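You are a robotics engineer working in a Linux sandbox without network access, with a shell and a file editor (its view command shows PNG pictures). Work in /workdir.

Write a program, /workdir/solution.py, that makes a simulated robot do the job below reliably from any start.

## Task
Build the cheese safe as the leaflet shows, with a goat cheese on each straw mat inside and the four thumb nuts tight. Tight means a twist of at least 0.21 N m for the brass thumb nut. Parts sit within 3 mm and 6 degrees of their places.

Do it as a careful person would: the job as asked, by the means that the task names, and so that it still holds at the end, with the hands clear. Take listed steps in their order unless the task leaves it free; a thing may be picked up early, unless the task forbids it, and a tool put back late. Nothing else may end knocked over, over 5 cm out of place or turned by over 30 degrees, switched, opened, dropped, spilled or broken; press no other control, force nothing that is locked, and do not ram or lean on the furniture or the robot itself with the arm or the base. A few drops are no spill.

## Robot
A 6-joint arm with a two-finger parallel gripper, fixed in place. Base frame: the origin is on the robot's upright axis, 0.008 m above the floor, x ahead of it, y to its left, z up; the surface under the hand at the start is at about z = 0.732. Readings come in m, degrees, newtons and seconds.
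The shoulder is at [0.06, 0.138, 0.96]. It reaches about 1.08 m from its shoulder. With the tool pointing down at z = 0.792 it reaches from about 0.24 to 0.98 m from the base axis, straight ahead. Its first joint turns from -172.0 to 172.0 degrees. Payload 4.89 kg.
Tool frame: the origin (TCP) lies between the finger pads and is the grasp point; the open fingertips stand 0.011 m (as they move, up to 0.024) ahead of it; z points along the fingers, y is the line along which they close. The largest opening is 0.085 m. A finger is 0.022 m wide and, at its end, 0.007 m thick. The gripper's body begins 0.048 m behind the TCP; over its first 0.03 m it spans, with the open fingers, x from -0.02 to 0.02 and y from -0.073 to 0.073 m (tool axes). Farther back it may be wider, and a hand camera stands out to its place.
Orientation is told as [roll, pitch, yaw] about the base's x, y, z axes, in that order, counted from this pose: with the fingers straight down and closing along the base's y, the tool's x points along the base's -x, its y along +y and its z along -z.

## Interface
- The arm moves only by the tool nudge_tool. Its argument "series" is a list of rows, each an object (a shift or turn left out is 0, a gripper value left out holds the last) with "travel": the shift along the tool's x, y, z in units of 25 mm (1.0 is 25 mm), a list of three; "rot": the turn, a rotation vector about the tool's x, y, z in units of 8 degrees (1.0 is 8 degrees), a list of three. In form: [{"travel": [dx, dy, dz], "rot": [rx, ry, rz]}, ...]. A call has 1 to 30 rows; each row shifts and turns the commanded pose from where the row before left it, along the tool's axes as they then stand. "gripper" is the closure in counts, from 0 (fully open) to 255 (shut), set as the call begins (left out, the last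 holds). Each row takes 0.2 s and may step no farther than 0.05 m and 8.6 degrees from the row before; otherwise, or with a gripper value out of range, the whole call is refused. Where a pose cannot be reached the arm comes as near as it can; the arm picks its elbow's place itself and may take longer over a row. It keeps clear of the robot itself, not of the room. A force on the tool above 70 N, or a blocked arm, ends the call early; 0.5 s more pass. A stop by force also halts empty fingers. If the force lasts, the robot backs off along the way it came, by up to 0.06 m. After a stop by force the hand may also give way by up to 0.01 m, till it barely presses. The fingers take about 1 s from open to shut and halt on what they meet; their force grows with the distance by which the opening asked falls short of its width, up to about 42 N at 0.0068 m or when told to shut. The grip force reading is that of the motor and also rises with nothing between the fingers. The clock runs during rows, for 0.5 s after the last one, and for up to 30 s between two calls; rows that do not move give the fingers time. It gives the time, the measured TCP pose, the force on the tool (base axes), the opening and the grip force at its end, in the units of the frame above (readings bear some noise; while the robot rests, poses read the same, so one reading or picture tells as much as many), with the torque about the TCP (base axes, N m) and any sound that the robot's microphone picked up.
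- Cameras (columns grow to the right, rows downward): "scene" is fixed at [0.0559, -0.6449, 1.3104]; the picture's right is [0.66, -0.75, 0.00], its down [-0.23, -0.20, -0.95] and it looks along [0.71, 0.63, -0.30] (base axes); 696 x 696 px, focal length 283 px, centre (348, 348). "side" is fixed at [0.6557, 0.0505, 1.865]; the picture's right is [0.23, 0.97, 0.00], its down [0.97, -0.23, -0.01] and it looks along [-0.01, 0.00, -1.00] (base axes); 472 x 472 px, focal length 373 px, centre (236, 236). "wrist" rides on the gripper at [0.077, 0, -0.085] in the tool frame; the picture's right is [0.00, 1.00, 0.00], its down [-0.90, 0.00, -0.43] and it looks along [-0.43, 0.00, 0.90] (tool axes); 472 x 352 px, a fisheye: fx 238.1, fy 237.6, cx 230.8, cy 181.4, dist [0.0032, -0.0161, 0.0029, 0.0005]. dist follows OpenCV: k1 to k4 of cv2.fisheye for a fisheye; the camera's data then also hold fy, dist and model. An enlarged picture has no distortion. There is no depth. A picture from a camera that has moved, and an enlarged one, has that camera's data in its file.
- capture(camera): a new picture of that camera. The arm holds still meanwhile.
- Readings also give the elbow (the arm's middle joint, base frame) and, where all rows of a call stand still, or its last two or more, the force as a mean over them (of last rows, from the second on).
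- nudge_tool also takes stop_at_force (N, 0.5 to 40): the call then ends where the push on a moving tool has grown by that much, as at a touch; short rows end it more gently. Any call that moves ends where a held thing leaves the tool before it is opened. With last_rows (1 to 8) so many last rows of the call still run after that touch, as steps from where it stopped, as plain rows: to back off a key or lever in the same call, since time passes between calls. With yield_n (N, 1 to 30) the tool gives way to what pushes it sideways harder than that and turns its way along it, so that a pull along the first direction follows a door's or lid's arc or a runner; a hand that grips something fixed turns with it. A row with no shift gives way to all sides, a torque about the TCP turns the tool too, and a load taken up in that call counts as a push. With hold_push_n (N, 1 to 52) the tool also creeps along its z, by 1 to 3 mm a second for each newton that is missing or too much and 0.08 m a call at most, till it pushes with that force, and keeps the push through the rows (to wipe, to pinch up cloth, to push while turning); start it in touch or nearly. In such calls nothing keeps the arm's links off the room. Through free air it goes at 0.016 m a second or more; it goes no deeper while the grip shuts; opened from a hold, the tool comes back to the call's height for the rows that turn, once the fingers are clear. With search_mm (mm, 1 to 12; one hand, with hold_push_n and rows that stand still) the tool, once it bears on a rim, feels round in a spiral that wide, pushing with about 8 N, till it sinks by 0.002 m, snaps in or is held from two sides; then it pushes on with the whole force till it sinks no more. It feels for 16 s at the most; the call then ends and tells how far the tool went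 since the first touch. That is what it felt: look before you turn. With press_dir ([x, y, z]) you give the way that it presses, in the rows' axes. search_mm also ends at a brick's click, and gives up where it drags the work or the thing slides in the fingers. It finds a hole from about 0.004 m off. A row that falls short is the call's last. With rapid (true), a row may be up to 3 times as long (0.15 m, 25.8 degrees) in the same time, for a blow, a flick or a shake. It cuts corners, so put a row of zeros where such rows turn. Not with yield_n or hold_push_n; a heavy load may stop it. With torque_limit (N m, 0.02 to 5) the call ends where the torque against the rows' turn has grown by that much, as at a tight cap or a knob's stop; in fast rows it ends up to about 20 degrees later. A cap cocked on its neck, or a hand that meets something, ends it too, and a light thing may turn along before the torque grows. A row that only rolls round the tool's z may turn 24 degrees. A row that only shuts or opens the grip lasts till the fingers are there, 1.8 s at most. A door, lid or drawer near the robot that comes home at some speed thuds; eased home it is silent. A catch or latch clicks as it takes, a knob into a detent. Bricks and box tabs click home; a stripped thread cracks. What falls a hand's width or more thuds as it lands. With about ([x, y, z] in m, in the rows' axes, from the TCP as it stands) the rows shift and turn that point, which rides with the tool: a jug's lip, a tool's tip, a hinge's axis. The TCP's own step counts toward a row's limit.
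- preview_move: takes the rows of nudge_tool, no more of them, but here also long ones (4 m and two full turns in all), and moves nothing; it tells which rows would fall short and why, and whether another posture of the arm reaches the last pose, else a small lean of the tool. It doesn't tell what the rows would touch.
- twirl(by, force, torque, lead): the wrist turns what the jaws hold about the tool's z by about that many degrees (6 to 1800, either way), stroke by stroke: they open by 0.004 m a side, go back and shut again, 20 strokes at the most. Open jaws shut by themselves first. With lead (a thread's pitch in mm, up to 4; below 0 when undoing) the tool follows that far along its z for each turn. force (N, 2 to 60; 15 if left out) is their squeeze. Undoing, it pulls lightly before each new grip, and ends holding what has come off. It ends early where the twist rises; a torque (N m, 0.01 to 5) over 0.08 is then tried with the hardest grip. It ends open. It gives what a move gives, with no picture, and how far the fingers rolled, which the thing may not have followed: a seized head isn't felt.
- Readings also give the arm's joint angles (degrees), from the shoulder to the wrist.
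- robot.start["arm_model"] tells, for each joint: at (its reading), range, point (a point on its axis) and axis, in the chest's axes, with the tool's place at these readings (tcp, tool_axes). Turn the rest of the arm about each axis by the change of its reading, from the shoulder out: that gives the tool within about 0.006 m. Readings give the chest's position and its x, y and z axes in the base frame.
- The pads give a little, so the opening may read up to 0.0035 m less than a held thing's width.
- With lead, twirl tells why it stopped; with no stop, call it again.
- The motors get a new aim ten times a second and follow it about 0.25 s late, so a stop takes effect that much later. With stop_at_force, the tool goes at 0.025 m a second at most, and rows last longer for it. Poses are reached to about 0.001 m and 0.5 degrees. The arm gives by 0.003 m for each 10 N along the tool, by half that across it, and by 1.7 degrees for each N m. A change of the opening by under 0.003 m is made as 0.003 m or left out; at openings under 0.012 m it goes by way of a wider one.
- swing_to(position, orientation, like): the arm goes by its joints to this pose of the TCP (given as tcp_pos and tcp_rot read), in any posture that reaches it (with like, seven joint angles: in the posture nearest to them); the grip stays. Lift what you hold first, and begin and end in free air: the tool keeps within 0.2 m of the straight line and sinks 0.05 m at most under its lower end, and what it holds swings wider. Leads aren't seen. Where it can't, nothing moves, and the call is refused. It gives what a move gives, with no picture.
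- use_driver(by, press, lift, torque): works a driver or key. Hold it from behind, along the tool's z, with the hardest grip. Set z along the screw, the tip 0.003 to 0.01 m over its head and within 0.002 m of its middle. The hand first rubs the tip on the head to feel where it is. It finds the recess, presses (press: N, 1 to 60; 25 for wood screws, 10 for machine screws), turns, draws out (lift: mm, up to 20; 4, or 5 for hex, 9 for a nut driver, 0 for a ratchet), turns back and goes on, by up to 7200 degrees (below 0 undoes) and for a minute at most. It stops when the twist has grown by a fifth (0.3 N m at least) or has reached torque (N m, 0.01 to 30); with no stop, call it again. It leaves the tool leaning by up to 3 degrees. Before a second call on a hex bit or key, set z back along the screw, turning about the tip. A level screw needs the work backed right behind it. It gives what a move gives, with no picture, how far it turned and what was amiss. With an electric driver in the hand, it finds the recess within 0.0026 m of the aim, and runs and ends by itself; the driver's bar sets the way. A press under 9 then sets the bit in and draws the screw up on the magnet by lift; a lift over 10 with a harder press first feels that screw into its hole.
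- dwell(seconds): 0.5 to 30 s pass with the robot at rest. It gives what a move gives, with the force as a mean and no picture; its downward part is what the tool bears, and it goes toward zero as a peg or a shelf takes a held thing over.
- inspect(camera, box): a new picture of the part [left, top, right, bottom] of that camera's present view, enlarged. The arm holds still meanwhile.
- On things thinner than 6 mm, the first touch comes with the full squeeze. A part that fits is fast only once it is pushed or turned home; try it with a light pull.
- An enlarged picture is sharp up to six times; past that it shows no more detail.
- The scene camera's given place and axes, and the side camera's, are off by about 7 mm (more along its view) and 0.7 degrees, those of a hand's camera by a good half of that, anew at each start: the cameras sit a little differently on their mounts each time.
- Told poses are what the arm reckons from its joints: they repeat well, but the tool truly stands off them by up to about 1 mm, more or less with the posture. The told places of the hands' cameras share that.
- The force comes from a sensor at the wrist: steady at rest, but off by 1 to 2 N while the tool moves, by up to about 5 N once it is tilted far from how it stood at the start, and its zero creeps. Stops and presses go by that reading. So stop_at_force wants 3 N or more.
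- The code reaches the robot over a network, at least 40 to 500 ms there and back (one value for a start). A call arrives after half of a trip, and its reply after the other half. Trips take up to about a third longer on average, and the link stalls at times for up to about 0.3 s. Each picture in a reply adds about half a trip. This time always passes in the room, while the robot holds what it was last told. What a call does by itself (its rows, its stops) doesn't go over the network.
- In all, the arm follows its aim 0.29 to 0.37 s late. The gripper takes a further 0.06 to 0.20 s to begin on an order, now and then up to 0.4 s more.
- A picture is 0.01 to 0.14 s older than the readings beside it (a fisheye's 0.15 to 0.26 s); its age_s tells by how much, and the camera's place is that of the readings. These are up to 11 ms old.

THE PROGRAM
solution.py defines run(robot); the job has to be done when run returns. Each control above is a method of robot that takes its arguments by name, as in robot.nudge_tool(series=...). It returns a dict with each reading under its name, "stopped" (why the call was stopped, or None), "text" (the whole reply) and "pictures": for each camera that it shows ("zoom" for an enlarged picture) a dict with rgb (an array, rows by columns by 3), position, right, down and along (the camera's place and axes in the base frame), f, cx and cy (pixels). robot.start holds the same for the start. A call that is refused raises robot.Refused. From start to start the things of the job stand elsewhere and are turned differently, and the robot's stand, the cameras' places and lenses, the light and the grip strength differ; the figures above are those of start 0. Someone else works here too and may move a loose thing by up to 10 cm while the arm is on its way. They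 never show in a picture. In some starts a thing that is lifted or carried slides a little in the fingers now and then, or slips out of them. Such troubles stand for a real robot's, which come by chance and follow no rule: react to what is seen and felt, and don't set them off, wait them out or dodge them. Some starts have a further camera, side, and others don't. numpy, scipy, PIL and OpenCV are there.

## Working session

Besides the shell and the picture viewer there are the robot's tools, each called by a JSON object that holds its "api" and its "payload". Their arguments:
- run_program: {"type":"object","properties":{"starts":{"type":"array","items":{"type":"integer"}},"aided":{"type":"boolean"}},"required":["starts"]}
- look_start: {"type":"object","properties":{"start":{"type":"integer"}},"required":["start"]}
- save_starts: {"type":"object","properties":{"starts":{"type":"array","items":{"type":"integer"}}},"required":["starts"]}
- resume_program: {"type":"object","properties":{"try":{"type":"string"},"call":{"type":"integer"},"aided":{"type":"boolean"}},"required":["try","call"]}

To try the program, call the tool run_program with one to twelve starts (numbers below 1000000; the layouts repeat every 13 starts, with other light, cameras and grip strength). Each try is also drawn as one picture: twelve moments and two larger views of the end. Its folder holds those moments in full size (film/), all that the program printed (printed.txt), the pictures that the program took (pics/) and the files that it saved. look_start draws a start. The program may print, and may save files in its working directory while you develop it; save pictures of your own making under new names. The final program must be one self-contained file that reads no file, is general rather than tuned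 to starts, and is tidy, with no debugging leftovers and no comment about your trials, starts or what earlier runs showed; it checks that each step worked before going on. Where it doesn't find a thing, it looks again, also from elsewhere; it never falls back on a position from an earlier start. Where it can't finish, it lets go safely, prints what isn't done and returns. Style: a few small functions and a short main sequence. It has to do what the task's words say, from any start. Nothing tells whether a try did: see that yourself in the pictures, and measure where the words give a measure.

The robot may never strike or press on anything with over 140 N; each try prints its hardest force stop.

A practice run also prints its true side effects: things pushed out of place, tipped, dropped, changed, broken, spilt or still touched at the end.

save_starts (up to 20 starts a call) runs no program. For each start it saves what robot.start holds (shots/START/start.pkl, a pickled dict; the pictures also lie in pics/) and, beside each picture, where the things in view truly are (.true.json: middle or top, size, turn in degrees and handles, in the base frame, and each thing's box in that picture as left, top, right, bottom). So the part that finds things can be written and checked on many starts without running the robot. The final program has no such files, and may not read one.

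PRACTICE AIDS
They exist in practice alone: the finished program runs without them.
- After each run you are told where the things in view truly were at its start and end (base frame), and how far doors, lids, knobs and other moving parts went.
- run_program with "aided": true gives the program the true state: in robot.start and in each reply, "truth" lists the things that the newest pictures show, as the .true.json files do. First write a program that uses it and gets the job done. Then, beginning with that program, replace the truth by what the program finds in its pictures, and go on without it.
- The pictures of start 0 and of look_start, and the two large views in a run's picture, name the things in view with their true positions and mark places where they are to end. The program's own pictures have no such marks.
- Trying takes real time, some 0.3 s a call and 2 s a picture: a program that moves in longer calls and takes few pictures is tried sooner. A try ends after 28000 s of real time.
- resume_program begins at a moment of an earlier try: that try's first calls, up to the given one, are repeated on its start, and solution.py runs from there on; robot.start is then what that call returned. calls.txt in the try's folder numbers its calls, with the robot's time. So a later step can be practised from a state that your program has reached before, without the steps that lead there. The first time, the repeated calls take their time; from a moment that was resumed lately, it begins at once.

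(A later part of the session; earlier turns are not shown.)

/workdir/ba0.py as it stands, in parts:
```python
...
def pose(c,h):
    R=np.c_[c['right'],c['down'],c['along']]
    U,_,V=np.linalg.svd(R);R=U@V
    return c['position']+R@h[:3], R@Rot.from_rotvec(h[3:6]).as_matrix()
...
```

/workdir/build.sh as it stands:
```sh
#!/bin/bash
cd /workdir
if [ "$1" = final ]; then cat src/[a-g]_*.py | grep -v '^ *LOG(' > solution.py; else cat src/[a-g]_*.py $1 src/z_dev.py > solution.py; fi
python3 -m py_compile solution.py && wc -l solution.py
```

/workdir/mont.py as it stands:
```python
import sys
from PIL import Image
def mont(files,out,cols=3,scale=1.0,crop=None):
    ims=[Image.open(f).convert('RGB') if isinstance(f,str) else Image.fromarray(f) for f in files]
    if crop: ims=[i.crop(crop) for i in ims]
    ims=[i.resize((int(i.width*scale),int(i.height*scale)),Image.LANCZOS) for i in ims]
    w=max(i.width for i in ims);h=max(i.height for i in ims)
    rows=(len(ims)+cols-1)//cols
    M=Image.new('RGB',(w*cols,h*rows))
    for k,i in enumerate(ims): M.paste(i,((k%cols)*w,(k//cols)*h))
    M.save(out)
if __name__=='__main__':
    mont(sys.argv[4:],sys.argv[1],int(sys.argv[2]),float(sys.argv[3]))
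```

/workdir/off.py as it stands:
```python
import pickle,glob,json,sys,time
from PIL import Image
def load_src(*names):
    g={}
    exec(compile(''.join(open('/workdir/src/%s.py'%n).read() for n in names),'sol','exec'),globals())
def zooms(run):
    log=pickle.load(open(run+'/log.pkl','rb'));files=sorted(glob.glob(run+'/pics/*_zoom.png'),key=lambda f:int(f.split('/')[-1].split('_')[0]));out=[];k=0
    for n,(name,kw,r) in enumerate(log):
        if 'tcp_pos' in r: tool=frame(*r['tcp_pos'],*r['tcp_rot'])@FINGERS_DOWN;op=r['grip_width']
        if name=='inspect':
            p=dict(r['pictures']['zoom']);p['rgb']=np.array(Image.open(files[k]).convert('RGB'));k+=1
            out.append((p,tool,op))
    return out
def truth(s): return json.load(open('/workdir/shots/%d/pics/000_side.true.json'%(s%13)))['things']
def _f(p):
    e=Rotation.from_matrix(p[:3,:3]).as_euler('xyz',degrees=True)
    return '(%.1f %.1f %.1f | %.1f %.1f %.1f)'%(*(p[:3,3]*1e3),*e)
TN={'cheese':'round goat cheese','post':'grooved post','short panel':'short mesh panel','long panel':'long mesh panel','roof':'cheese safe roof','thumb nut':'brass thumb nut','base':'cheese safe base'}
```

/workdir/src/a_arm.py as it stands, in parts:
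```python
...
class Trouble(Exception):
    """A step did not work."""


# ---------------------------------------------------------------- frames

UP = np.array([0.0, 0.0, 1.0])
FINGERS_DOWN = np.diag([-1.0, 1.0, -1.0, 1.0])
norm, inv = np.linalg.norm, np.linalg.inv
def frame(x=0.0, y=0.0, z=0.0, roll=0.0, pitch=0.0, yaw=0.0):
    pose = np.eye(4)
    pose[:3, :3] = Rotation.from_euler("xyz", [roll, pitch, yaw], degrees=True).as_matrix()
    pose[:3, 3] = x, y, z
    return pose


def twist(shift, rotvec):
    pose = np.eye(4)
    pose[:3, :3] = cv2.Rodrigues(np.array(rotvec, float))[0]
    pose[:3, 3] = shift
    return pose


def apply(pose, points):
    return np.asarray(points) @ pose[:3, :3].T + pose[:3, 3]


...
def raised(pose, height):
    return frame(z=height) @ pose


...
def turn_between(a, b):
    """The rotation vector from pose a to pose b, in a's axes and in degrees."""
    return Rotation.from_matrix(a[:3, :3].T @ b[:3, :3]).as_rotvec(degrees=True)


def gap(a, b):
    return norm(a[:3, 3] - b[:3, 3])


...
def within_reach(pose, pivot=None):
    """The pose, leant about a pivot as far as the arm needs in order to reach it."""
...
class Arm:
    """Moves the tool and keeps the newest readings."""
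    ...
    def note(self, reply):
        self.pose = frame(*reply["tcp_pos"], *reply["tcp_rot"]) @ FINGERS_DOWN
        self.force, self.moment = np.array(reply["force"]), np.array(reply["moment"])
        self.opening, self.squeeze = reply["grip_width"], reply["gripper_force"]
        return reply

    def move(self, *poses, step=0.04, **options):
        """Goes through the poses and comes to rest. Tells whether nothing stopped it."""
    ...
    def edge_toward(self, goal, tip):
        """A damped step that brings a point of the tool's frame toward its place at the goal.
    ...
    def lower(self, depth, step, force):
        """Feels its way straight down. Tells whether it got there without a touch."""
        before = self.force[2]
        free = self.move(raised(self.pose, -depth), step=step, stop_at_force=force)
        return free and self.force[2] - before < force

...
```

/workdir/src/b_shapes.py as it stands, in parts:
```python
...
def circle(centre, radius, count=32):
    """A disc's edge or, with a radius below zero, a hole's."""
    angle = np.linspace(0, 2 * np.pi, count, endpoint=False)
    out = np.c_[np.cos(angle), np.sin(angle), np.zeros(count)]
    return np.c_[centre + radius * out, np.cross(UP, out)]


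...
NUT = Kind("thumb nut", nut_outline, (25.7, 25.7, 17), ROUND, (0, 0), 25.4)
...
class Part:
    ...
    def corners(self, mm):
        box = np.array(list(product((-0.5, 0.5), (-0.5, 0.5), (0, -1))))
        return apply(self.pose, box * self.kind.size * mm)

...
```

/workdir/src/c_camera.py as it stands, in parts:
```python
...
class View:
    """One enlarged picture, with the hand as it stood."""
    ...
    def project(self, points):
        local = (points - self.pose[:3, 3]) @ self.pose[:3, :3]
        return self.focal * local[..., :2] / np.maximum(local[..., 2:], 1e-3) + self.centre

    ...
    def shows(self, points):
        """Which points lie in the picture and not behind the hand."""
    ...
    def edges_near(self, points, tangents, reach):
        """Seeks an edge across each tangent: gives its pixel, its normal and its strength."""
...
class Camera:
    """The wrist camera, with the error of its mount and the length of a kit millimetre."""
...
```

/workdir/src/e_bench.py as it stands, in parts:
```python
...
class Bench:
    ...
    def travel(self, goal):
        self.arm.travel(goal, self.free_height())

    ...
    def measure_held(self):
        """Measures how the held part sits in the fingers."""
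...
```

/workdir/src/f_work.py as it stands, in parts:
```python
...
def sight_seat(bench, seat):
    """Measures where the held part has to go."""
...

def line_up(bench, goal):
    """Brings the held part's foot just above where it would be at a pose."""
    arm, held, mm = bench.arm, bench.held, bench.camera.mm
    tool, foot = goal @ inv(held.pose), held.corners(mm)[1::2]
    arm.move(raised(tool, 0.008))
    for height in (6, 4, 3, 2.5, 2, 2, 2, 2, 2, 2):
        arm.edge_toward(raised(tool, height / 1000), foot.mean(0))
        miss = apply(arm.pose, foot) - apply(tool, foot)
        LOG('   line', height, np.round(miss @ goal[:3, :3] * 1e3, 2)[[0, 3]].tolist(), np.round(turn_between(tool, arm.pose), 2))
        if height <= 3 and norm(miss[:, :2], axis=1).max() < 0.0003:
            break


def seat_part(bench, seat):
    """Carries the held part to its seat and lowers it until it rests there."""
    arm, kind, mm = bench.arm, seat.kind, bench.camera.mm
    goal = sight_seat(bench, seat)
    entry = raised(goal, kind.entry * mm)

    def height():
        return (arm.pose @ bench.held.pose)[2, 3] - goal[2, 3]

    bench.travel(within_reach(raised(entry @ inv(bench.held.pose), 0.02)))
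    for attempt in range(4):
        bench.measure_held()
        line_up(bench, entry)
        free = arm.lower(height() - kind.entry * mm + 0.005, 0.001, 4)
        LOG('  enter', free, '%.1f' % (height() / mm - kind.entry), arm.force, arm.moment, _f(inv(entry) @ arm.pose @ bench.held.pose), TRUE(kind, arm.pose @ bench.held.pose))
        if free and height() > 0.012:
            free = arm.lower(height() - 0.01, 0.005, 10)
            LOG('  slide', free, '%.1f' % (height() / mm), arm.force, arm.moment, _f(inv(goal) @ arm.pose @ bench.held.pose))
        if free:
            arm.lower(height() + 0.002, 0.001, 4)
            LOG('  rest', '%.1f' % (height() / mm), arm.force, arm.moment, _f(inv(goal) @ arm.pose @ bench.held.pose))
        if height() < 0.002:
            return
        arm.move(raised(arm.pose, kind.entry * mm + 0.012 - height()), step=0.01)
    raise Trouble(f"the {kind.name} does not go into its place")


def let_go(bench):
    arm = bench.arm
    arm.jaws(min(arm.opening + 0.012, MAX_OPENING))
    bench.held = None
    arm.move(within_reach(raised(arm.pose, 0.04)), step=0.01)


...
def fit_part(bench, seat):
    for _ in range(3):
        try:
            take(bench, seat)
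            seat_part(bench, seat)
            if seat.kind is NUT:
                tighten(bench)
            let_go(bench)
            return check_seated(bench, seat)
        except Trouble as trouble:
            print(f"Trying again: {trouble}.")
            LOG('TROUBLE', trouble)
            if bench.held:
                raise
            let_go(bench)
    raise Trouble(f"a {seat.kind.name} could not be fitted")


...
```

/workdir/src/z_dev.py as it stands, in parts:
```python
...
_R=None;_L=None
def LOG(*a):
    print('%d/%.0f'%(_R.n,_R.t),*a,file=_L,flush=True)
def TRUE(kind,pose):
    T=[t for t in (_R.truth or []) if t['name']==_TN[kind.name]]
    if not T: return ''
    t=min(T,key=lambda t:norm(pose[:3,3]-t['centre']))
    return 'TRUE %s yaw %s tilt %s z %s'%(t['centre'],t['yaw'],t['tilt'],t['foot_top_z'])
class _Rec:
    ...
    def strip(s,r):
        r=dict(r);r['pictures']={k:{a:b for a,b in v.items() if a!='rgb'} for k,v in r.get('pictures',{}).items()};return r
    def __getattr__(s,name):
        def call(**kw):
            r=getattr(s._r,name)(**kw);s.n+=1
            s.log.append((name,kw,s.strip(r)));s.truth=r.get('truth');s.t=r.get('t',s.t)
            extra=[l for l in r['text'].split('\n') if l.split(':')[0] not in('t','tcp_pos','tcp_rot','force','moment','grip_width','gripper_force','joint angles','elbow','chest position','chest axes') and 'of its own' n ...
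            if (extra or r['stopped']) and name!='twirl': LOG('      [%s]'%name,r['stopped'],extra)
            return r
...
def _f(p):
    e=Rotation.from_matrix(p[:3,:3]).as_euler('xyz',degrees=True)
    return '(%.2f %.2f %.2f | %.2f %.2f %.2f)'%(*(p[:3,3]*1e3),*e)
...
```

```bash
cd /workdir && cat > t_q.py <<'E'
exec(open('off.py').read());load_src('a_arm')
np.set_printoptions(precision=2,suppress=True,linewidth=200)
log=pickle.load(open(sys.argv[1]+'/log.pkl','rb'))
a,b=int(sys.argv[2]),int(sys.argv[3])
prev=None;cmd=None
for n,(name,kw,r) in enumerate(log):
    if 'tcp_pos' not in r: continue
    P=frame(*r['tcp_pos'],*r['tcp_rot'])@FINGERS_DOWN
    if a<=n<=b and name=='nudge_tool':
        if cmd is None: cmd=prev.copy()
        c0=cmd.copy()
        for row in kw['series']: cmd=cmd@twist(np.array(row.get('travel',[0,0,0]))*.025,np.radians(np.array(row.get('rot',[0,0,0]))*8))
        print(n,len(kw['series']),'dcmd',(cmd-c0)[:3,3]*1e3,turn_between(c0,cmd),'dmeas',(P-prev)[:3,3]*1e3,'pos',np.array(r['tcp_pos'])*1e3,r['tcp_rot'],'err',(P-cmd)[:3,3]*1e3,turn_between(cmd,P), 'S' if r['stopped'] else '')
        if r['stopped']: cmd=P.copy()
    prev=P
E
python3 t_q.py runs/011_start1 95 106;python3 t_q.py runs/011_start1 137 148
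```

```text
95 3 dcmd [  1.04   0.64 -12.23] [ 0.15  0.08 -0.31] dmeas [  0.9   0.7 -11.9] pos [ 631.4  195.7 1003.6] [-0.2, 0.3, -12.3] err [-0.14  0.06  0.33] [-0.15 -0.09 -0.19] 
96 3 dcmd [-0.05 -0.21 -2.33] [-0.    0.    0.14] dmeas [ 0.5 -0.7 -2.6] pos [ 631.9  195.  1001. ] [-0.2, 0.3, -12.3] err [ 0.41 -0.44  0.06] [-0.15 -0.09 -0.33] 
97 3 dcmd [-0.4   0.28 -1.73] [-0.    0.    0.14] dmeas [-0.1  0.1 -2.4] pos [631.8 195.1 998.6] [-0.2, 0.3, -12.8] err [ 0.71 -0.62 -0.62] [-0.15 -0.09  0.03] 
98 3 dcmd [-0.33  0.22 -0.33] [ 0.   -0.   -0.21] dmeas [-0.4  0.7  0.2] pos [631.4 195.8 998.8] [-0.2, 0.3, -12.3] err [ 0.64 -0.14 -0.09] [-0.15 -0.09 -0.25] 
99 3 dcmd [-0.05 -0.28 -1.03] [-0.    0.    0.14] dmeas [-0.8 -0.6 -0.2] pos [630.6 195.2 998.6] [-0.2, 0.3, -12.3] err [-0.1  -0.46  0.74] [-0.15 -0.09 -0.39] 
100 3 dcmd [ 0.51  0.14 -1.33] [-0.    0.    0.14] dmeas [ 0.8  0.6 -2.2] pos [631.4 195.8 996.4] [-0.2, 0.3, -12.8] err [ 0.19  0.   -0.13] [-0.15 -0.09 -0.02] 
101 3 dcmd [-0.05 -0.27  0.87] [ 0.   -0.   -0.21] dmeas [ 0.6 -0.8  1. ] pos [632.  195.  997.4] [-0.2, 0.3, -12.8] err [ 0.84 -0.53 -0.01] [-0.15 -0.08  0.19] 
102 3 dcmd [-0.47  0.28 -0.13] [ 0.   -0.   -0.21] dmeas [-1.5  0.2 -0.3] pos [630.5 195.2 997.1] [-0.2, 0.3, -12.3] err [-0.19 -0.61 -0.18] [-0.15 -0.09 -0.1 ] 
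103 3 dcmd [0.58 0.15 0.17] [-0.    0.    0.14] dmeas [0.7 0.8 0.2] pos [631.2 196.  997.3] [-0.2, 0.3, -12.3] err [-0.08  0.04 -0.15] [-0.15 -0.09 -0.23] 
104 3 dcmd [ 0.09 -0.41 -0.03] [-0.    0.    0.14] dmeas [ 0.9 -0.9  0.6] pos [632.1 195.1 997.9] [-0.2, 0.3, -12.3] err [ 0.74 -0.44  0.47] [-0.15 -0.09 -0.37] 
105 3 dcmd [-0.54  0.22 -0.63] [-0.    0.    0.14] dmeas [-0.8  0.8 -1.3] pos [631.3 195.9 996.6] [-0.2, 0.3, -12.8] err [ 0.47  0.14 -0.2 ] [-0.15 -0.09 -0.  ] 
106 9 dcmd [-0.01 -0.01 -6.33] [0. 0. 0.] dmeas [-0.4 -0.5 -5.7] pos [630.9 195.4 990.9] [-0.2, 0.2, -12.8] err [ 0.09 -0.35  0.43] [-0.15 -0.19 -0.  ] 
137 3 dcmd [ 2.17 -0.33 -3.65] [0.24 0.64 0.01] dmeas [ 1.7 -0.4 -4.3] pos [ 631.1  195.2 1002.3] [-0.1, 0.2, -12.8] err [-0.47 -0.07 -0.65] [ 0.06  0.26 -0.01] 
138 3 dcmd [ 0.67  0.05 -1.35] [-0.    0.    0.01] dmeas [ 0.8  0.9 -0.9] pos [ 631.9  196.1 1001.4] [-0.1, 0.2, -12.8] err [-0.34  0.77 -0.19] [ 0.06  0.26 -0.02] 
139 3 dcmd [ 0.12 -0.58 -2.46] [-0.    0.    0.01] dmeas [ 0.4 -1.  -2.1] pos [632.3 195.1 999.3] [-0.1, 0.2, -12.8] err [-0.05  0.35  0.16] [ 0.06  0.26 -0.02] 
140 3 dcmd [-0.17  0.12 -1.36] [-0.    0.    0.01] dmeas [-0.7 -0.3 -2.1] pos [631.6 194.8 997.2] [-0.1, 0.2, -12.8] err [-0.58 -0.07 -0.58] [ 0.06  0.26 -0.03] 
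141 3 dcmd [0.31 0.33 0.24] [-0.    0.    0.01] dmeas [1.  0.5 1.2] pos [632.6 195.3 998.4] [-0.1, 0.2, -12.8] err [0.1  0.1  0.38] [ 0.06  0.26 -0.04] 
142 3 dcmd [-0.38 -0.02 -1.46] [-0.    0.    0.01] dmeas [-0.7 -0.4 -2.4] pos [631.9 194.9 996. ] [-0.1, 0.2, -12.8] err [-0.22 -0.29 -0.57] [ 0.06  0.26 -0.04] 
143 3 dcmd [0.1  0.26 0.94] [-0.    0.    0.01] dmeas [-0.7  0.5  1. ] pos [631.2 195.4 997. ] [-0.1, 0.2, -12.8] err [-1.02 -0.05 -0.51] [ 0.06  0.26 -0.05] 
144 3 dcmd [ 0.59 -0.09 -0.05] [-0.    0.    0.01] dmeas [ 1.4 -0.4 -0.3] pos [632.6 195.  996.7] [-0.1, 0.2, -12.8] err [-0.21 -0.36 -0.75] [ 0.06  0.26 -0.06] 
145 3 dcmd [-0.39  0.19  0.24] [-0.    0.    0.01] dmeas [0.  0.  0.1] pos [632.6 195.  996.8] [-0.1, 0.2, -12.8] err [ 0.18 -0.55 -0.9 ] [ 0.06  0.26 -0.06] 
146 3 dcmd [-0.39  0.19  0.14] [-0.    0.    0.01] dmeas [-0.4  1.2  0.9] pos [632.2 196.2 997.7] [-0.1, 0.2, -12.8] err [ 0.16  0.45 -0.14] [ 0.06  0.26 -0.07] 
147 3 dcmd [-0.1  -0.65 -0.76] [-0.    0.    0.01] dmeas [-0.7 -0.6 -0.8] pos [631.5 195.6 996.9] [-0.1, 0.2, -12.8] err [-0.43  0.5  -0.18] [ 0.06  0.26 -0.08] 
148 9 dcmd [ 0.03  0.   -6.95] [0. 0. 0.] dmeas [ 0.3 -0.8 -7.6] pos [631.8 194.8 989.3] [-0.1, 0.2, -12.8] err [-0.17 -0.3  -0.82] [ 0.06  0.26 -0.08] 
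```

```bash
cd /workdir && cat > t_q2.py <<'E'
exec(open('off.py').read());load_src('a_arm')
np.set_printoptions(precision=2,suppress=True,linewidth=200)
for run in sys.argv[1:]:
  log=pickle.load(open(run+'/log.pkl','rb'))
  R=[r for n,kw,r in log if n=='nudge_tool' and not r['stopped']]
  P=np.array([r['tcp_pos'] for r in R])*1e3
  used=np.zeros(len(P),bool)
  for it in range(3):
    D=norm(P[:,None]-P[None],axis=2)<12
    cnt=(D&~used).sum(1)*~used;i=cnt.argmax()
    if cnt[i]<12: break
    Q=P[D[i]]-P[i];used|=norm(P-P[i],axis=1)<40
    g=np.arange(-1.5,1.5,.03);K=np.stack(np.meshgrid(g,g,g[g>-.1],indexing='ij'),-1)
    S=np.zeros(K.shape[:3],complex)
    for q in Q: S+=np.exp(2j*np.pi*K@q)
    S=abs(S)/len(Q)*(norm(K,axis=3)>.6)
    pk=(S==ndimage.maximum_filter(S,9))&(S>.6)
    print(run,P[i],len(Q),R[i]['tcp_rot'],R[i]['joint angles'])
    for k,s in sorted(zip(K[pk].tolist(),S[pk]),key=lambda a:-a[1])[:6]: print('   ',np.array(k),'%.2f %.2f'%(norm(k),s))
  print([r['tcp_rot'] for r in R if abs(r['tcp_rot'][0])<1 and abs(r['tcp_rot'][1])<1][:60:2])
E
python3 t_q2.py runs/011_start1 runs/011_start5
```

```text
runs/011_start1 [ 592.7   26.8 1001. ] 45 [-0.6, 0.5, -102.3] [-11.9, 6.9, 0.0, 103.6, 110.0, 89.5, 90.4]
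runs/011_start1 [631.8 195.1 998.6] 44 [-0.2, 0.3, -12.8] [6.1, 16.4, 0.0, 92.5, 108.5, 90.1, 18.9]
[[-0.1, -0.1, 1.7], [0.1, 0.1, -92.9], [0.0, -0.2, 86.9], [0.0, 0.1, -26.0], [0.1, 0.0, -4.6], [0.1, 0.3, 19.5], [0.4, 0.1, -40.4], [-0.3, 0.3, -30.1], [0.1, 0.1, -30.1], [0.1, 0.1, -30.1], [0.0, 0.2, 76.9], [0.1, -0.1, 66.2], [0.3, -0.2, -0.1], [-0.3, 0.0, -0.1], [-0.3, 0.0, -0.1], [0.2, -0.1, 77.1], [-0.2, -0.2, 83.8], [0.2, 0.2, -43.1], [0.2, 0.2, -43.1], [0.2, 0.2, -43.1], [-0.2, 0.3, -12.8], [-0.2, 0.3, -12.3], [-0.2, 0.3, -12.3], [-0.2, 0.3, -12.8], [-0.2, 0.3, -12.3], [-0.2, 0.3, -12.3], [-0.2, 0.2, -12.8], [-0.2, 0.3, -12.3], [-0.2, 0.3, -12.3], [-0.2, 0.3, -12.3]]
runs/011_start5 [811.  -97.4 976.4] 31 [0.1, -3.4, -102.7] [-16.5, 38.1, 0.0, 63.3, 101.7, 93.4, 86.2]
    [-1.23 -0.03 -0.09] 1.23 0.63
    [1.23 0.03 0.09] 1.23 0.63
    [ 0.75 -0.72  0.96] 1.42 0.60
runs/011_start5 [685.  -70.2 997.1] 13 [-0.2, -0.3, -13.9] [-18.6, 19.3, 0.0, 88.8, 108.5, 90.1, -4.8]
    [-0.72 -0.75  0.  ] 1.04 0.94
    [0.72 0.75 0.  ] 1.04 0.94
    [0.24 1.47 0.03] 1.49 0.82
    [-0.24 -1.47 -0.03] 1.49 0.82
    [-0.48  0.72  0.03] 0.87 0.78
    [ 0.48 -0.72 -0.03] 0.87 0.78
[[0.2, -0.1, 2.0], [-0.1, 0.3, -101.6], [-0.1, 0.0, 78.3], [0.1, 0.1, -40.5], [0.2, -0.1, -9.5], [0.3, -0.1, -15.9], [-0.1, 0.0, -30.2], [-0.1, 0.0, -30.2], [-0.1, 0.0, -29.7], [0.0, 0.1, 76.5], [-0.4, -0.1, 77.1], [0.3, 0.3, 30.2], [0.0, -0.3, 29.7], [0.0, -0.3, 29.7], [0.2, 0.0, 76.4], [0.0, -0.2, 90.6], [-0.1, 0.0, -38.6], [-0.1, 0.0, -39.1], [-0.1, 0.0, -38.6], [0.1, 0.1, -103.3], [0.1, 0.1, -103.3], [0.6, -0.1, -102.8], [0.6, -0.1, -103.3], [0.6, -0.1, -102.9], [0.5, -0.1, -102.8], [0.5, -0.1, -102.7], [0.0, 0.0, -103.2], [-0.2, 0.0, -91.5], [0.1, -0.3, -100.4], [0.3, 0.1, -100.9]]
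```

```bash
cd /workdir && cat > src/x_q.py <<'E'
def run(robot):
    arm=Arm(robot)
    G=frame(.65,.15,1.02,yaw=-20)@FINGERS_DOWN
    arm.move(G);arm.move(G)
    P0=arm.pose
    def st(rows,tag,**kw):
        arm.note(robot.nudge_tool(series=[{'travel':list(np.array(t)/25),'rot':list(np.array(r)/8)} for t,r in rows]+[{},{}],**kw));LOG(tag,_f(inv(P0)@arm.pose))
    Z=[0,0,0]
    for i in range(3): st([(Z,Z)],'still')
    for ax in range(3):
        e=np.eye(3)[ax]
        for i in range(12): st([(e*.2,Z)],'ax%d %.1f'%(ax,.2*(i+1)))
        for i in range(12): st([(-e*.2,Z)],'ax%d %.1f'%(ax,2.4-.2*(i+1)))
    for i in range(8):
        st([([0,0,-10],Z),([0.2,0,10],Z)],'hop x %.1f'%(.2*(i+1)))
    for i in range(8): st([(Z,[0,0,.1])],'rz %.1f'%(.1*(i+1)))
    for i in range(8): st([([-.2,0,0],Z)],'yield x %.1f'%(1.6-.2*(i+1)),yield_n=20)
    for i in range(8): st([([.2,0,0],Z)],'saf x %.1f'%(.2*(i+1)),stop_at_force=10)
E
./build.sh src/x_q.py
```

```text
980 solution.py
```

{"api": "run_program", "payload": {"starts": [1], "aided": true}}

```text
start 1: the program ran to its end; ended at 149 s after 109 calls; force stops 0; side effects: none; picture: runs/012_start1/film.png
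truly, at the start (base frame, m): grooved post middle [0.496, 0.201, 0.798], turned -133.0 degrees; grooved post middle [0.701, 0.247, 0.798], turned -44.0 degrees; grooved post middle [0.649, 0.325, 0.798], turned 151.0 degrees; grooved post middle [0.547, 0.348, 0.798], turned 116.0 degrees; short mesh panel middle [0.824, 0.337, 0.806], turned -129.0 degrees; short mesh panel middle [0.857, 0.31, 0.806], turned -129.0 degrees; long mesh panel middle [0.89, 0.284, 0.806], turned -129.0 degrees; long mesh panel middle [0.923, 0.257, 0.806], turned -129.0 degrees; round goat cheese middle [0.89, 0.094, 0.759], turned 94.0 degrees; round goat cheese middle [0.433, -0.142, 0.759], turned -67.0 degrees; cheese safe roof middle [0.742, -0.191, 0.763], turned 152.0 degrees; brass thumb nut middle [0.478, 0.373, 0.751], turned 109.0 degrees; brass thumb nut middle [0.548, 0.281, 0.751], turned -64.0 degrees; brass thumb nut middle [0.801, 0.029, 0.751], turned -78.0 degrees; brass thumb nut middle [0.448, 0.1, 0.751], turned 158.0 degrees; cheese slate middle [0.545, -0.093, 0.746], turned -103.0 degrees
truly, at the end (base frame, m): grooved post middle [0.496, 0.201, 0.798], turned -133.0 degrees; grooved post middle [0.701, 0.247, 0.798], turned -44.0 degrees; grooved post middle [0.649, 0.325, 0.798], turned 151.0 degrees; grooved post middle [0.547, 0.348, 0.798], turned 116.0 degrees; short mesh panel middle [0.824, 0.337, 0.806], turned -129.0 degrees; short mesh panel middle [0.857, 0.31, 0.806], turned -129.0 degrees; long mesh panel middle [0.89, 0.284, 0.806], turned -129.0 degrees; long mesh panel middle [0.923, 0.257, 0.806], turned -129.0 degrees; round goat cheese middle [0.89, 0.094, 0.759], turned 94.0 degrees; round goat cheese middle [0.433, -0.142, 0.759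], turned -67.0 degrees; cheese safe roof middle [0.742, -0.191, 0.763], turned 152.0 degrees; brass thumb nut middle [0.478, 0.373, 0.751], turned 109.0 degrees; brass thumb nut middle [0.548, 0.281, 0.751], turned -64.0 degrees; brass thumb nut middle [0.801, 0.029, 0.751], turned -78.0 degrees; brass thumb nut middle [0.448, 0.1, 0.751], turned 158.0 degrees; cheese safe base middle [0.676, 0.097, 0.817], turned -103.0 degrees
```

```bash
cd /workdir && cut -d' ' -f2- runs/012_start1/dev.txt | sed 's/-\?0\.00/0/g' | paste - - | column -t -s$'\t'
```

```text
bash: column: command not found
```

```bash
cd /workdir && cut -d' ' -f2- runs/012_start1/dev.txt | sed 's/-\?0\.00/0/g; s/ | 0 0 0//' | paste - - - 
```

```text
still (0.03 0.09 0.10)	still (0.03 0.09 0.10)	still (0.03 0.09 0.10)
ax0 0.2 (0.03 0.09 0.10)	ax0 0.4 (0.03 0.09 0.10)	ax0 0.6 (0.03 0.09 0.10)
ax0 0.8 (0.03 0.09 0.10)	ax0 1.0 (0.03 0.09 0.10)	ax0 1.2 (1.48 -0.32 0)
ax0 1.4 (1.48 -0.32 0)	ax0 1.6 (1.48 -0.32 0)	ax0 1.8 (1.48 -0.32 0.10)
ax0 2.0 (1.48 -0.32 0)	ax0 2.2 (1.48 -0.32 0)	ax0 2.4 (1.48 -0.32 0)
ax0 2.2 (1.48 -0.32 0.10)	ax0 2.0 (1.48 -0.32 0)	ax0 1.8 (1.48 -0.32 0)
ax0 1.6 (1.48 -0.32 0.10)	ax0 1.4 (1.48 -0.32 0)	ax0 1.2 (1.48 -0.32 0)
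ax0 1.0 (1.48 -0.32 0.10)	ax0 0.8 (0.63 -0.33 1.10)	ax0 0.6 (0.63 -0.33 1.00)
ax0 0.4 (0.63 -0.33 1.00)	ax0 0.2 (0.63 -0.33 1.00)	ax0 -0.0 (-0.55 -0.65 1.00)
ax1 0.2 (-0.55 -0.65 1.00)	ax1 0.4 (-0.55 -0.65 1.00)	ax1 0.6 (-0.08 0.66 1.20)
ax1 0.8 (-0.08 0.66 1.10)	ax1 1.0 (-0.08 0.66 1.10)	ax1 1.2 (-0.08 0.66 1.10)
ax1 1.4 (-0.08 0.66 1.10)	ax1 1.6 (-0.08 0.66 1.10)	ax1 1.8 (-0.53 1.47 1.00)
ax1 2.0 (-0.53 1.47 0.90)	ax1 2.2 (-0.53 1.47 0.90)	ax1 2.4 (-0.53 1.47 0.90)
ax1 2.2 (-0.53 1.47 0.90)	ax1 2.0 (-0.53 1.47 0.90)	ax1 1.8 (-0.53 1.47 0.90)
ax1 1.6 (-0.53 1.47 0.90)	ax1 1.4 (-0.53 1.47 0.90)	ax1 1.2 (-0.01 0.85 1.00)
ax1 1.0 (-0.01 0.85 1.00)	ax1 0.8 (-0.01 0.85 1.00)	ax1 0.6 (-0.01 0.85 1.00)
ax1 0.4 (-0.01 0.85 1.00)	ax1 0.2 (-0.33 -0.63 1.00)	ax1 -0.0 (-0.33 -0.63 1.00)
ax2 0.2 (-0.33 -0.63 1.00)	ax2 0.4 (-0.33 -0.63 1.00)	ax2 0.6 (-0.33 -0.63 1.00)
ax2 0.8 (-0.33 -0.63 1.00)	ax2 1.0 (-0.36 -0.72 2.00)	ax2 1.2 (-0.36 -0.72 2.00)
ax2 1.4 (-0.36 -0.72 2.00)	ax2 1.6 (-0.36 -0.72 2.00)	ax2 1.8 (-0.36 -0.72 2.00)
ax2 2.0 (-0.33 -0.63 3.00)	ax2 2.2 (-0.33 -0.63 3.00)	ax2 2.4 (-0.33 -0.63 3.00)
ax2 2.2 (-0.33 -0.63 3.00)	ax2 2.0 (-0.33 -0.63 3.00)	ax2 1.8 (-0.33 -0.63 3.00)
ax2 1.6 (-0.42 -0.59 2.00)	ax2 1.4 (-0.42 -0.59 2.10)	ax2 1.2 (-0.42 -0.59 2.10)
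ax2 1.0 (-0.42 -0.59 2.10)	ax2 0.8 (-0.42 -0.59 2.10)	ax2 0.6 (-0.40 -0.81 1.00)
ax2 0.4 (-0.40 -0.81 1.10)	ax2 0.2 (-0.40 -0.81 1.10)	ax2 -0.0 (-0.40 -0.81 1.10)
hop x 0.2 (-0.40 -0.81 0.90)	hop x 0.4 (0.54 0.02 0.50)	hop x 0.6 (0.63 -0.02 0.50)
hop x 0.8 (0.63 -0.02 0.50)	hop x 1.0 (0.63 -0.02 0.40)	hop x 1.2 (0.63 -0.02 0.50)
hop x 1.4 (0.82 -0.09 0.50)	hop x 1.6 (1.01 -0.15 0.50)	rz 0.1 (1.13 -0.41 0.60)
rz 0.2 (0.94 -0.34 0.60 | 0.30 0.20 0.40)	rz 0.3 (0.94 -0.34 0.60 | 0.30 0.20 0.40)	rz 0.4 (0.94 -0.34 0.60 | 0.30 0.20 0.40)
rz 0.5 (0.94 -0.34 0.60 | 0.30 0.20 0.40)	rz 0.6 (0.94 -0.34 0.60 | 0.30 0.20 0.90)	rz 0.7 (0.94 -0.34 0.60 | 0.30 0.20 0.90)
rz 0.8 (0.94 -0.34 0.60 | 0.30 0.20 0.90)	yield x 1.4 (0.94 -0.34 0.60 | 0.30 0.20 0.90)	yield x 1.2 (0.94 -0.34 0.60 | 0.30 0.20 0.90)
yield x 1.0 (0.94 -0.34 0.60 | 0.30 0.20 0.90)	yield x 0.8 (0.94 -0.34 0.60 | 0.30 0.20 0.90)	yield x 0.6 (0.94 -0.34 0.60 | 0.30 0.20 0.90)
yield x 0.4 (-0.02 -0.95 0.60 | 0.30 0.20 0.90)	yield x 0.2 (-0.02 -0.95 0.60 | 0.30 0.20 0.90)	yield x 0.0 (-0.02 -0.95 0.60 | 0.30 0.20 0.90)
saf x 0.2 (-0.02 -0.95 0.60 | 0.30 0.20 0.90)	saf x 0.4 (0.01 -0.86 0.60 | 0.30 0.20 0.90)	saf x 0.6 (-0.02 -0.95 0.60 | 0.30 0.20 0.90)
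saf x 0.8 (0.98 0.07 0.50 | 0.30 0.20 0.90)	saf x 1.0 (0.95 -0.03 0.50 | 0.30 0.20 0.90)	saf x 1.2 (0.98 0.07 0.50 | 0.30 0.20 0.90)
saf x 1.4 (0.95 -0.03 0.50 | 0.30 0.20 0.90)	saf x 1.6 (0.95 -0.03 0.50 | 0.30 0.20 0.90)	
```

```bash
cd /workdir && cat >> src/z_dev.py <<'E'
import sys as _sys
_fit=Camera.fit;_FITS=[]
def _fit2(self,views,outline,pose,spread,reach=4.0,axes=None):
    out=_fit(self,views,outline,pose,spread,reach,axes)
    _R.log.append(('fit',dict(who=_sys._getframe(1).f_code.co_name,n=_R.n,views=[(v.n,np.packbits(v.clear),v.tool,v.opening) for v in views],outline=getattr(outline,'__name__',None) or (outline.func.__name__,outline.args),pose=pose,spread=spread,reach=reach,axes=axes,out=out,mm=self.mm,mount=self.mount),{}))
    return out
Camera.fit=_fit2
_vi=View.__init__
def _vi2(self,*a):
    _vi(self,*a);self.n=_R.n
View.__init__=_vi2
E
cat >> off.py <<'E'
def fits(run):
    log=pickle.load(open(run+'/log.pkl','rb'));calls=[e for e in log if e[0]!='fit']
    return calls,[e[1] for e in log if e[0]=='fit']
def views_of(run,calls,F):
    V=[]
    for n,clear,tool,op in F['views']:
        p=dict(calls[n][2]['pictures']['zoom']);p['rgb']=np.array(Image.open(run+'/pics/%03d_zoom.png'%n).convert('RGB'))
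        v=View(p,F['mount'],tool,op);v.clear=np.unpackbits(clear)[:v.clear.size].reshape(v.clear.shape);v.n=n;V.append(v)
    return V
def outline_of(F):
    o=F['outline'];return globals()[o] if isinstance(o,str) else partial(globals()[o[0]],*o[1])
def cam_of(F):
    cam=Camera.__new__(Camera);cam.mm=F['mm'];cam.mount=F['mount'];return cam
def overlay(v,outline,pose,mm,k=1,label=''):
    e=outline(apply(inv(pose),v.pose[:3,3])/mm);P=apply(pose,e[:,:3]*mm);px=v.project(P)
    w=max(2,.0005*v.focal/gap(v.pose,pose));f,nr,st=v.edges_near(P,e[:,3:]@pose[:3,:3].T,w);ok=(abs(((px-f)*nr).sum(1))<.6*w)&(st>3.5);seen=v.shows(P)
    im=cv2.resize(v.rgb.astype(np.uint8),None,fx=k,fy=k,interpolation=cv2.INTER_CUBIC)
    for p,o,s in zip(px,ok,seen):
        if abs(p).max()<2000: cv2.circle(im,tuple(int(x) for x in np.rint(((p+.5)*k-.5)*16)),20,(0,0,255) if not s else (0,255,0) if o else (255,0,0),-1,cv2.LINE_AA,4)
    cv2.putText(im,'%d %s'%(v.n,label),(4,16),0,.55,(0,255,255),2)
    return im
E
cat > ov.py <<'E'
# usage: ov.py run who|n1,n2 [cols scale max]
exec(open('off.py').read());load_src('a_arm','b_shapes','c_camera','d_spot')
from mont import mont
run=glob.glob('runs/'+sys.argv[1])[0];calls,FS=fits(run);sel=sys.argv[2].split(',');ims=[]
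cols,k,mx=(int(sys.argv[3]),float(sys.argv[4]),int(sys.argv[5])) if len(sys.argv)>3 else (3,1,6)
for F in FS:
    if F['who'] in sel or str(F['n']) in sel:
        for v in views_of(run,calls,F): ims.append(overlay(v,outline_of(F),F['out'][0],F['mm'],k,'%s %.2f'%(F['who'],F['out'][1])))
mont(ims[:mx] if mx>0 else ims[mx:],'pics/m.png',cols,1)
E
python3 - <<'E'
s=open('/workdir/src/f_work.py').read()
i=s.index('def line_up');j=s.index('def let_go')
s=s[:i]+'''def line_up(bench, goal):
    """Brings the held part's foot just above where it would be at a pose."""
    arm, held, mm = bench.arm, bench.held, bench.camera.mm
    tool, foot = goal @ inv(held.pose), held.corners(mm)[1::2]
    arm.move(raised(tool, 0.009))
    for height in (6, 4, 2.5):
        arm.edge_toward(raised(tool, height / 1000), foot.mean(0))
        miss = apply(arm.pose, foot) - apply(tool, foot)
        LOG('   line', height, np.round(miss @ goal[:3, :3] * 1e3, 2)[[0, 3]].tolist(), np.round(turn_between(tool, arm.pose), 2))


def seat_part(bench, seat):
    """Carries the held part to its seat and lowers it until it rests there."""
    arm, kind, mm = bench.arm, seat.kind, bench.camera.mm
    goal = sight_seat(bench, seat)
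    entry = raised(goal, kind.entry * mm)

    def height():
        return (arm.pose @ bench.held.pose)[2, 3] - goal[2, 3]

    bench.travel(within_reach(raised(entry @ inv(bench.held.pose), 0.02)))
    for attempt in range(3):
        bench.measure_held()
        line_up(bench, entry)
        for _ in range(4):
            free = arm.lower(height() + (0.012 if kind is NUT else 0.003), 0.002, 5)
            LOG('  lower', free, '%.1f' % (height() / mm), arm.force, arm.moment, _f(inv(goal) @ arm.pose @ bench.held.pose), TRUE(kind, arm.pose @ bench.held.pose))
            if height() < 0.002:
                return
            down = (-UP @ arm.pose[:3, :3]).tolist()
            arm.note(arm.robot.nudge_tool(series=[{}], hold_push_n=8, search_mm=3, press_dir=down))
            LOG('  search', '%.1f' % (height() / mm), arm.force, arm.moment, _f(inv(goal) @ arm.pose @ bench.held.pose))
            if height() < 0.002:
                return
        arm.move(raised(arm.pose, kind.entry * mm + 0.012 - height()), step=0.01)
    raise Trouble(f"the {kind.name} does not go into its place")


'''+s[j:]
open('/workdir/src/f_work.py','w').write(s)
s=open('/workdir/src/z_dev.py').read()
s=s.replace("LOG('      [%s]'%name,r['stopped'],extra)","LOG('      [%s]'%name,'STOP' if r['stopped'] else '',[e.replace(\"the force on the tool changed by as much as was asked; the commanded pose now lies on the row's line, as far along as the tool got\",'force') for e in extra])")
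open('/workdir/src/z_dev.py','w').write(s)
E
./build.sh
```

```text
971 solution.py
```

{"api": "run_program", "payload": {"starts": [1,5], "aided": true}}

```text
start 1: the program ran to its end; ended at 163 s after 77 calls; force stops 0; side effects: none; picture: runs/013_start1/film.png
truly, at the start (base frame, m): grooved post middle [0.496, 0.201, 0.798], turned -133.0 degrees; grooved post middle [0.701, 0.247, 0.798], turned -44.0 degrees; grooved post middle [0.649, 0.325, 0.798], turned 151.0 degrees; grooved post middle [0.547, 0.348, 0.798], turned 116.0 degrees; short mesh panel middle [0.824, 0.337, 0.806], turned -129.0 degrees; short mesh panel middle [0.857, 0.31, 0.806], turned -129.0 degrees; long mesh panel middle [0.89, 0.284, 0.806], turned -129.0 degrees; long mesh panel middle [0.923, 0.257, 0.806], turned -129.0 degrees; round goat cheese middle [0.89, 0.094, 0.759], turned 94.0 degrees; round goat cheese middle [0.433, -0.142, 0.759], turned -67.0 degrees; cheese safe roof middle [0.742, -0.191, 0.763], turned 152.0 degrees; brass thumb nut middle [0.478, 0.373, 0.751], turned 109.0 degrees; brass thumb nut middle [0.548, 0.281, 0.751], turned -64.0 degrees; brass thumb nut middle [0.801, 0.029, 0.751], turned -78.0 degrees; brass thumb nut middle [0.448, 0.1, 0.751], turned 158.0 degrees; cheese slate middle [0.545, -0.093, 0.746], turned -103.0 degrees
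truly, at the end (base frame, m): grooved post middle [0.496, 0.201, 0.798], turned -133.0 degrees; grooved post middle [0.701, 0.247, 0.798], turned -44.0 degrees; grooved post middle [0.649, 0.325, 0.798], turned 151.0 degrees; grooved post middle [0.547, 0.348, 0.798], turned 116.0 degrees; short mesh panel middle [0.824, 0.337, 0.806], turned -129.0 degrees; short mesh panel middle [0.857, 0.31, 0.806], turned -129.0 degrees; long mesh panel middle [0.89, 0.284, 0.806], turned -129.0 degrees; long mesh panel middle [0.923, 0.257, 0.806], turned -129.0 degrees; round goat cheese middle [0.676, 0.056, 0.777], turned 174.0 degrees; round goat cheese middle [0.685, 0.134, 0.777], turned 42.0 degrees; cheese safe roof middle [0.742, -0.191, 0.763], turned 152.0 degrees; brass thumb nut middle [0.478, 0.373, 0.751], turned 109.0 degrees; brass thumb nut middle [0.548, 0.281, 0.751], turned -64.0 degrees; brass thumb nut middle [0.801, 0.029, 0.751], turned -78.0 degrees; brass thumb nut middle [0.448, 0.1, 0.751], turned 158.0 degrees; cheese safe base middle [0.676, 0.097, 0.817], turned -103.0 degrees
Trying again: the cheese has moved.
Trying again: the arm was stopped on its way.
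Not finished: the arm was stopped on its way.

start 5: the program ran to its end; ended at 195 s after 89 calls; force stops 0; side effects: none; picture: runs/013_start5/film.png
truly, at the start (base frame, m): grooved post middle [0.729, 0.148, 0.797], turned -101.0 degrees; grooved post middle [0.65, 0.213, 0.797], turned -39.0 degrees; grooved post middle [0.802, 0.172, 0.797], turned 161.0 degrees; grooved post middle [0.767, 0.392, 0.797], turned 78.0 degrees; short mesh panel middle [0.898, 0.252, 0.804], turned -123.0 degrees; short mesh panel middle [0.933, 0.229, 0.804], turned -123.0 degrees; long mesh panel middle [0.967, 0.206, 0.804], turned -123.0 degrees; long mesh panel middle [1.002, 0.184, 0.804], turned -123.0 degrees; round goat cheese middle [0.589, 0.132, 0.758], turned 31.0 degrees; round goat cheese middle [0.529, 0.002, 0.758], turned -151.0 degrees; cheese safe roof middle [0.877, -0.284, 0.762], turned -92.0 degrees; brass thumb nut middle [0.915, -0.123, 0.751], turned -169.0 degrees; brass thumb nut middle [0.634, 0.295, 0.751], turned 171.0 degrees; brass thumb nut middle [0.776, 0.258, 0.751], turned -115.0 degrees; brass thumb nut middle [0.546, -0.196, 0.751], turned 80.0 degrees; cheese slate middle [0.635, -0.194, 0.746], turned 77.0 degrees
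truly, at the end (base frame, m): grooved post middle [0.729, 0.148, 0.797], turned -101.0 degrees; grooved post middle [0.716, 0.261, 0.755], turned -53.0 degrees; grooved post middle [0.802, 0.172, 0.797], turned 161.0 degrees; grooved post middle [0.767, 0.392, 0.797], turned 78.0 degrees; short mesh panel middle [0.898, 0.252, 0.804], turned -123.0 degrees; short mesh panel middle [0.933, 0.229, 0.804], turned -123.0 degrees; long mesh panel middle [0.967, 0.206, 0.804], turned -123.0 degrees; long mesh panel middle [1.002, 0.184, 0.804], turned -123.0 degrees; round goat cheese middle [0.76, -0.04, 0.776], turned 78.0 degrees; round goat cheese middle [0.776, 0.033, 0.776], turned -44.0 degrees; cheese safe roof middle [0.877, -0.284, 0.762], turned -92.0 degrees; brass thumb nut middle [0.915, -0.123, 0.751], turned -169.0 degrees; brass thumb nut middle [0.634, 0.295, 0.751], turned 171.0 degrees; brass thumb nut middle [0.776, 0.258, 0.751], turned -115.0 degrees; brass thumb nut middle [0.546, -0.196, 0.751], turned 80.0 degrees; cheese safe base middle [0.768, -0.004, 0.815], turned -103.0 degrees
Trying again: the arm was stopped on its way.
Not finished: the arm was stopped on its way.
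```

```bash
cd /workdir; grep -v -e ' spot ' -e ' grip ' -e 'line [64]' -e ' down ' runs/013_start1/dev.txt | cut -c1-330 | tail -n +18 | head -130
```

```text
(no output)
```

```bash
cd /workdir && for s in 1 5; do grep -v -e ' spot ' -e ' grip ' -e 'line [64]' runs/013_start$s/dev.txt | cut -c1-330 | tail -n 14; tail -5 runs/013_start$s/calls.txt | cut -c1-200; done
```

```text
48/110  down True (-0.36 -0.55 0.21 | 0.10 -0.20 0.07) [ 0.4 -0.4  0.5]
49/112  shut 0.0508 0.05074830624360012 4.6 [ 0.5 -0.5  1.2]
52/118  corners (0,) (0.05 0.02 0.00 | -0.00 0.00 0.02) 1.00
55/123  in hand (1.33 0.06 -0.01 | 0.51 -2.39 0.01) 0.89
59/129    line 2.5 [[-0.14, 0.15, 2.78], [-0.36, 0.37, 3.01]] [-0.2   0.04 -0.26]
60/130       [nudge_tool] STOP ['stopped in row 4: force']
60/130   lower False -0.3 [ 0.1 -0.2  0.3] [0.04 0.02 0.01] (-0.31 0.04 -0.31 | 0.20 -0.07 0.25) TRUE [0.684, 0.134, 0.777] yaw 42.0 tilt 0 z [0.761, 0.793]
64/136  seated cheese (-0.74 0.17 1.58 | 0.00 0.00 -0.00) 0.94 TRUE [0.685, 0.134, 0.777] yaw 42.0 tilt 0 z [0.761, 0.793]
70/147  take cheese (889.58 93.21 774.59 | -0.29 0.39 -0.05) (0.03 0.03 -1.03 | -0.29 0.39 -0.05) 0.93 1.00 TRUE [0.89, 0.094, 0.759] yaw 94.0 tilt 0 z [0.743, 0.775]
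72/151  down True (-0.32 0.19 -0.00 | 0.00 -0.20 -0.05) [ 0.7 -0.4  0.8]
73/153  shut 0.0505 0.05074830624360012 6.3 [ 0.7 -0.3  1.3]
76/159  corners (1,) (0.00 0.09 0.00 | 0.00 0.00 -0.01) 0.85
77/163       [nudge_tool] STOP ['heard: thud', 'stopped in row 20: the held thing left the tool; the commanded pose is now the measured one']
77/163 TROUBLE the arm was stopped on its way
73 152.8 s nudge_tool
74 154.7 s nudge_tool
75 158.7 s nudge_tool
76 158.8 s inspect
77 163.3 s nudge_tool
54/129  seated cheese (0.61 0.08 0.63 | 0.00 -0.00 -0.00) 0.94 TRUE [0.776, 0.033, 0.776] yaw -44.0 tilt 0 z [0.76, 0.792]
60/141  take cheese (589.18 131.81 773.87 | -0.01 -0.82 -0.04) (-0.46 -0.07 -0.18 | -0.01 -0.82 -0.04) 0.97 1.00 TRUE [0.589, 0.132, 0.758] yaw 31.0 tilt 0 z [0.742, 0.774]
62/145  down True (0.52 0.05 -0.08 | -0.10 0.20 -0.14) [-0.2  0.3  0.1]
63/147  shut 0.0495 0.04969842900695902 3.0 [ 0.  -0.3  0.2]
66/153  corners (1,) (-0.31 -0.08 0.00 | 0.00 0.00 -0.04) 1.00
69/157  in hand (0.52 -0.29 0.08 | -1.48 -3.28 -0.04) 0.88
73/164    line 2.5 [[0.81, 0.59, 2.43], [0.82, 0.58, 2.64]] [-0.09 -0.15  0.01]
74/166   lower True -1.1 [-0.3 -0.2  3.5] [ 0.04 -0.04  0.  ] (0.90 0.21 -1.07 | 0.07 -0.13 -0.01) TRUE [0.76, -0.04, 0.776] yaw 78.0 tilt 0 z [0.76, 0.792]
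78/172  seated cheese (1.24 -0.56 0.79 | 0.00 -0.00 -0.00) 0.94 TRUE [0.76, -0.04, 0.776] yaw 78.0 tilt 0 z [0.76, 0.792]
84/184  take post (650.82 213.55 850.84 | -0.62 0.42 -38.96) (0.07 -0.03 0.11 | -0.62 0.42 -0.21) 0.75 0.98 TRUE [0.65, 0.213, 0.797] yaw -39.0 tilt 0 z [0.742, 0.851]
86/189  down True (-0.58 0.53 -0.03 | -0.10 0.00 0.14) [ 0.6 -0.2  0.4]
87/191  shut 0.0255 0.025689048790873453 23.2 [0.2 0.  0.5]
89/195       [nudge_tool] STOP ['heard: thud', 'stopped in row 6: the held thing left the tool; the commanded pose is now the measured one']
89/195 TROUBLE the arm was stopped on its way
85 186.4 s nudge_tool
86 188.9 s nudge_tool
87 190.6 s nudge_tool
88 192.7 s nudge_tool
89 194.6 s nudge_tool
```

```bash
cd /workdir && python3 - <<'E'
import pickle
for s in (1,5):
    log=[e for e in pickle.load(open('runs/013_start%d/log.pkl'%s,'rb')) if e[0]!='fit']
    print(log[-1][2]['text'], len(log[-1][1]['series']))
s=open('src/a_arm.py').read()
s=s.replace('''    """A step did not work."""
''','''    """A step did not work."""


class Dropped(Trouble):
    """What the hand held has left it."""
''')
s=s.replace('''reply["gripper_force"]
''','''reply["gripper_force"]
        if "left the tool" in (reply.get("stopped") or ""):
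            raise Dropped("a part slipped out of the fingers")
''')
open('src/a_arm.py','w').write(s)
s=open('src/f_work.py').read()
s=s.replace("            if bench.held:\n                raise","            if bench.held and not isinstance(trouble, Dropped):\n                raise")
open('src/f_work.py','w').write(s)
E
./build.sh
```

```text
t: 163.3
tcp_pos: [0.668, 0.0595, 0.8137]
tcp_rot: [-0.3, -0.1, 76.9]
force: [0.9, -1.0, 1.6]
moment: [0.08, 0.07, 0.01]
grip_width: 0.0485
gripper_force: 0.8
joint angles: [-7.1, 30.0, 0.0, 104.0, 134.3, 89.9, -84.1]
elbow: [0.2721, -0.0191, 1.3279]
joints allow a turn about the tool's z of: [260.0, -90.0]
chest position: [0.0001, 0.0002, 0.9601]
chest axes: [[1.0, 0.0, 0.0], [0.0, 1.0, 0.0], [0.0, 0.0, 1.0]]
heard: thud
stopped in row 20: the held thing left the tool; the commanded pose is now the measured one 21
t: 194.6
tcp_pos: [0.6719, 0.1854, 1.0134]
tcp_rot: [0.0, -0.1, -41.0]
force: [-0.2, 0.2, 0.2]
moment: [-0.04, -0.05, 0.01]
grip_width: 0.0
gripper_force: 18.0
joint angles: [4.8, 20.2, 0.0, 85.1, 105.4, 90.0, 45.7]
elbow: [0.2059, 0.0191, 1.359]
joints allow a turn about the tool's z of: [130.0, -220.0]
chest position: [-0.0004, 0.0001, 0.96]
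chest axes: [[1.0, 0.0002, 0.0001], [-0.0002, 1.0, 0.0001], [-0.0001, -0.0001, 1.0]]
heard: thud
stopped in row 6: the held thing left the tool; the commanded pose is now the measured one 14
977 solution.py
```

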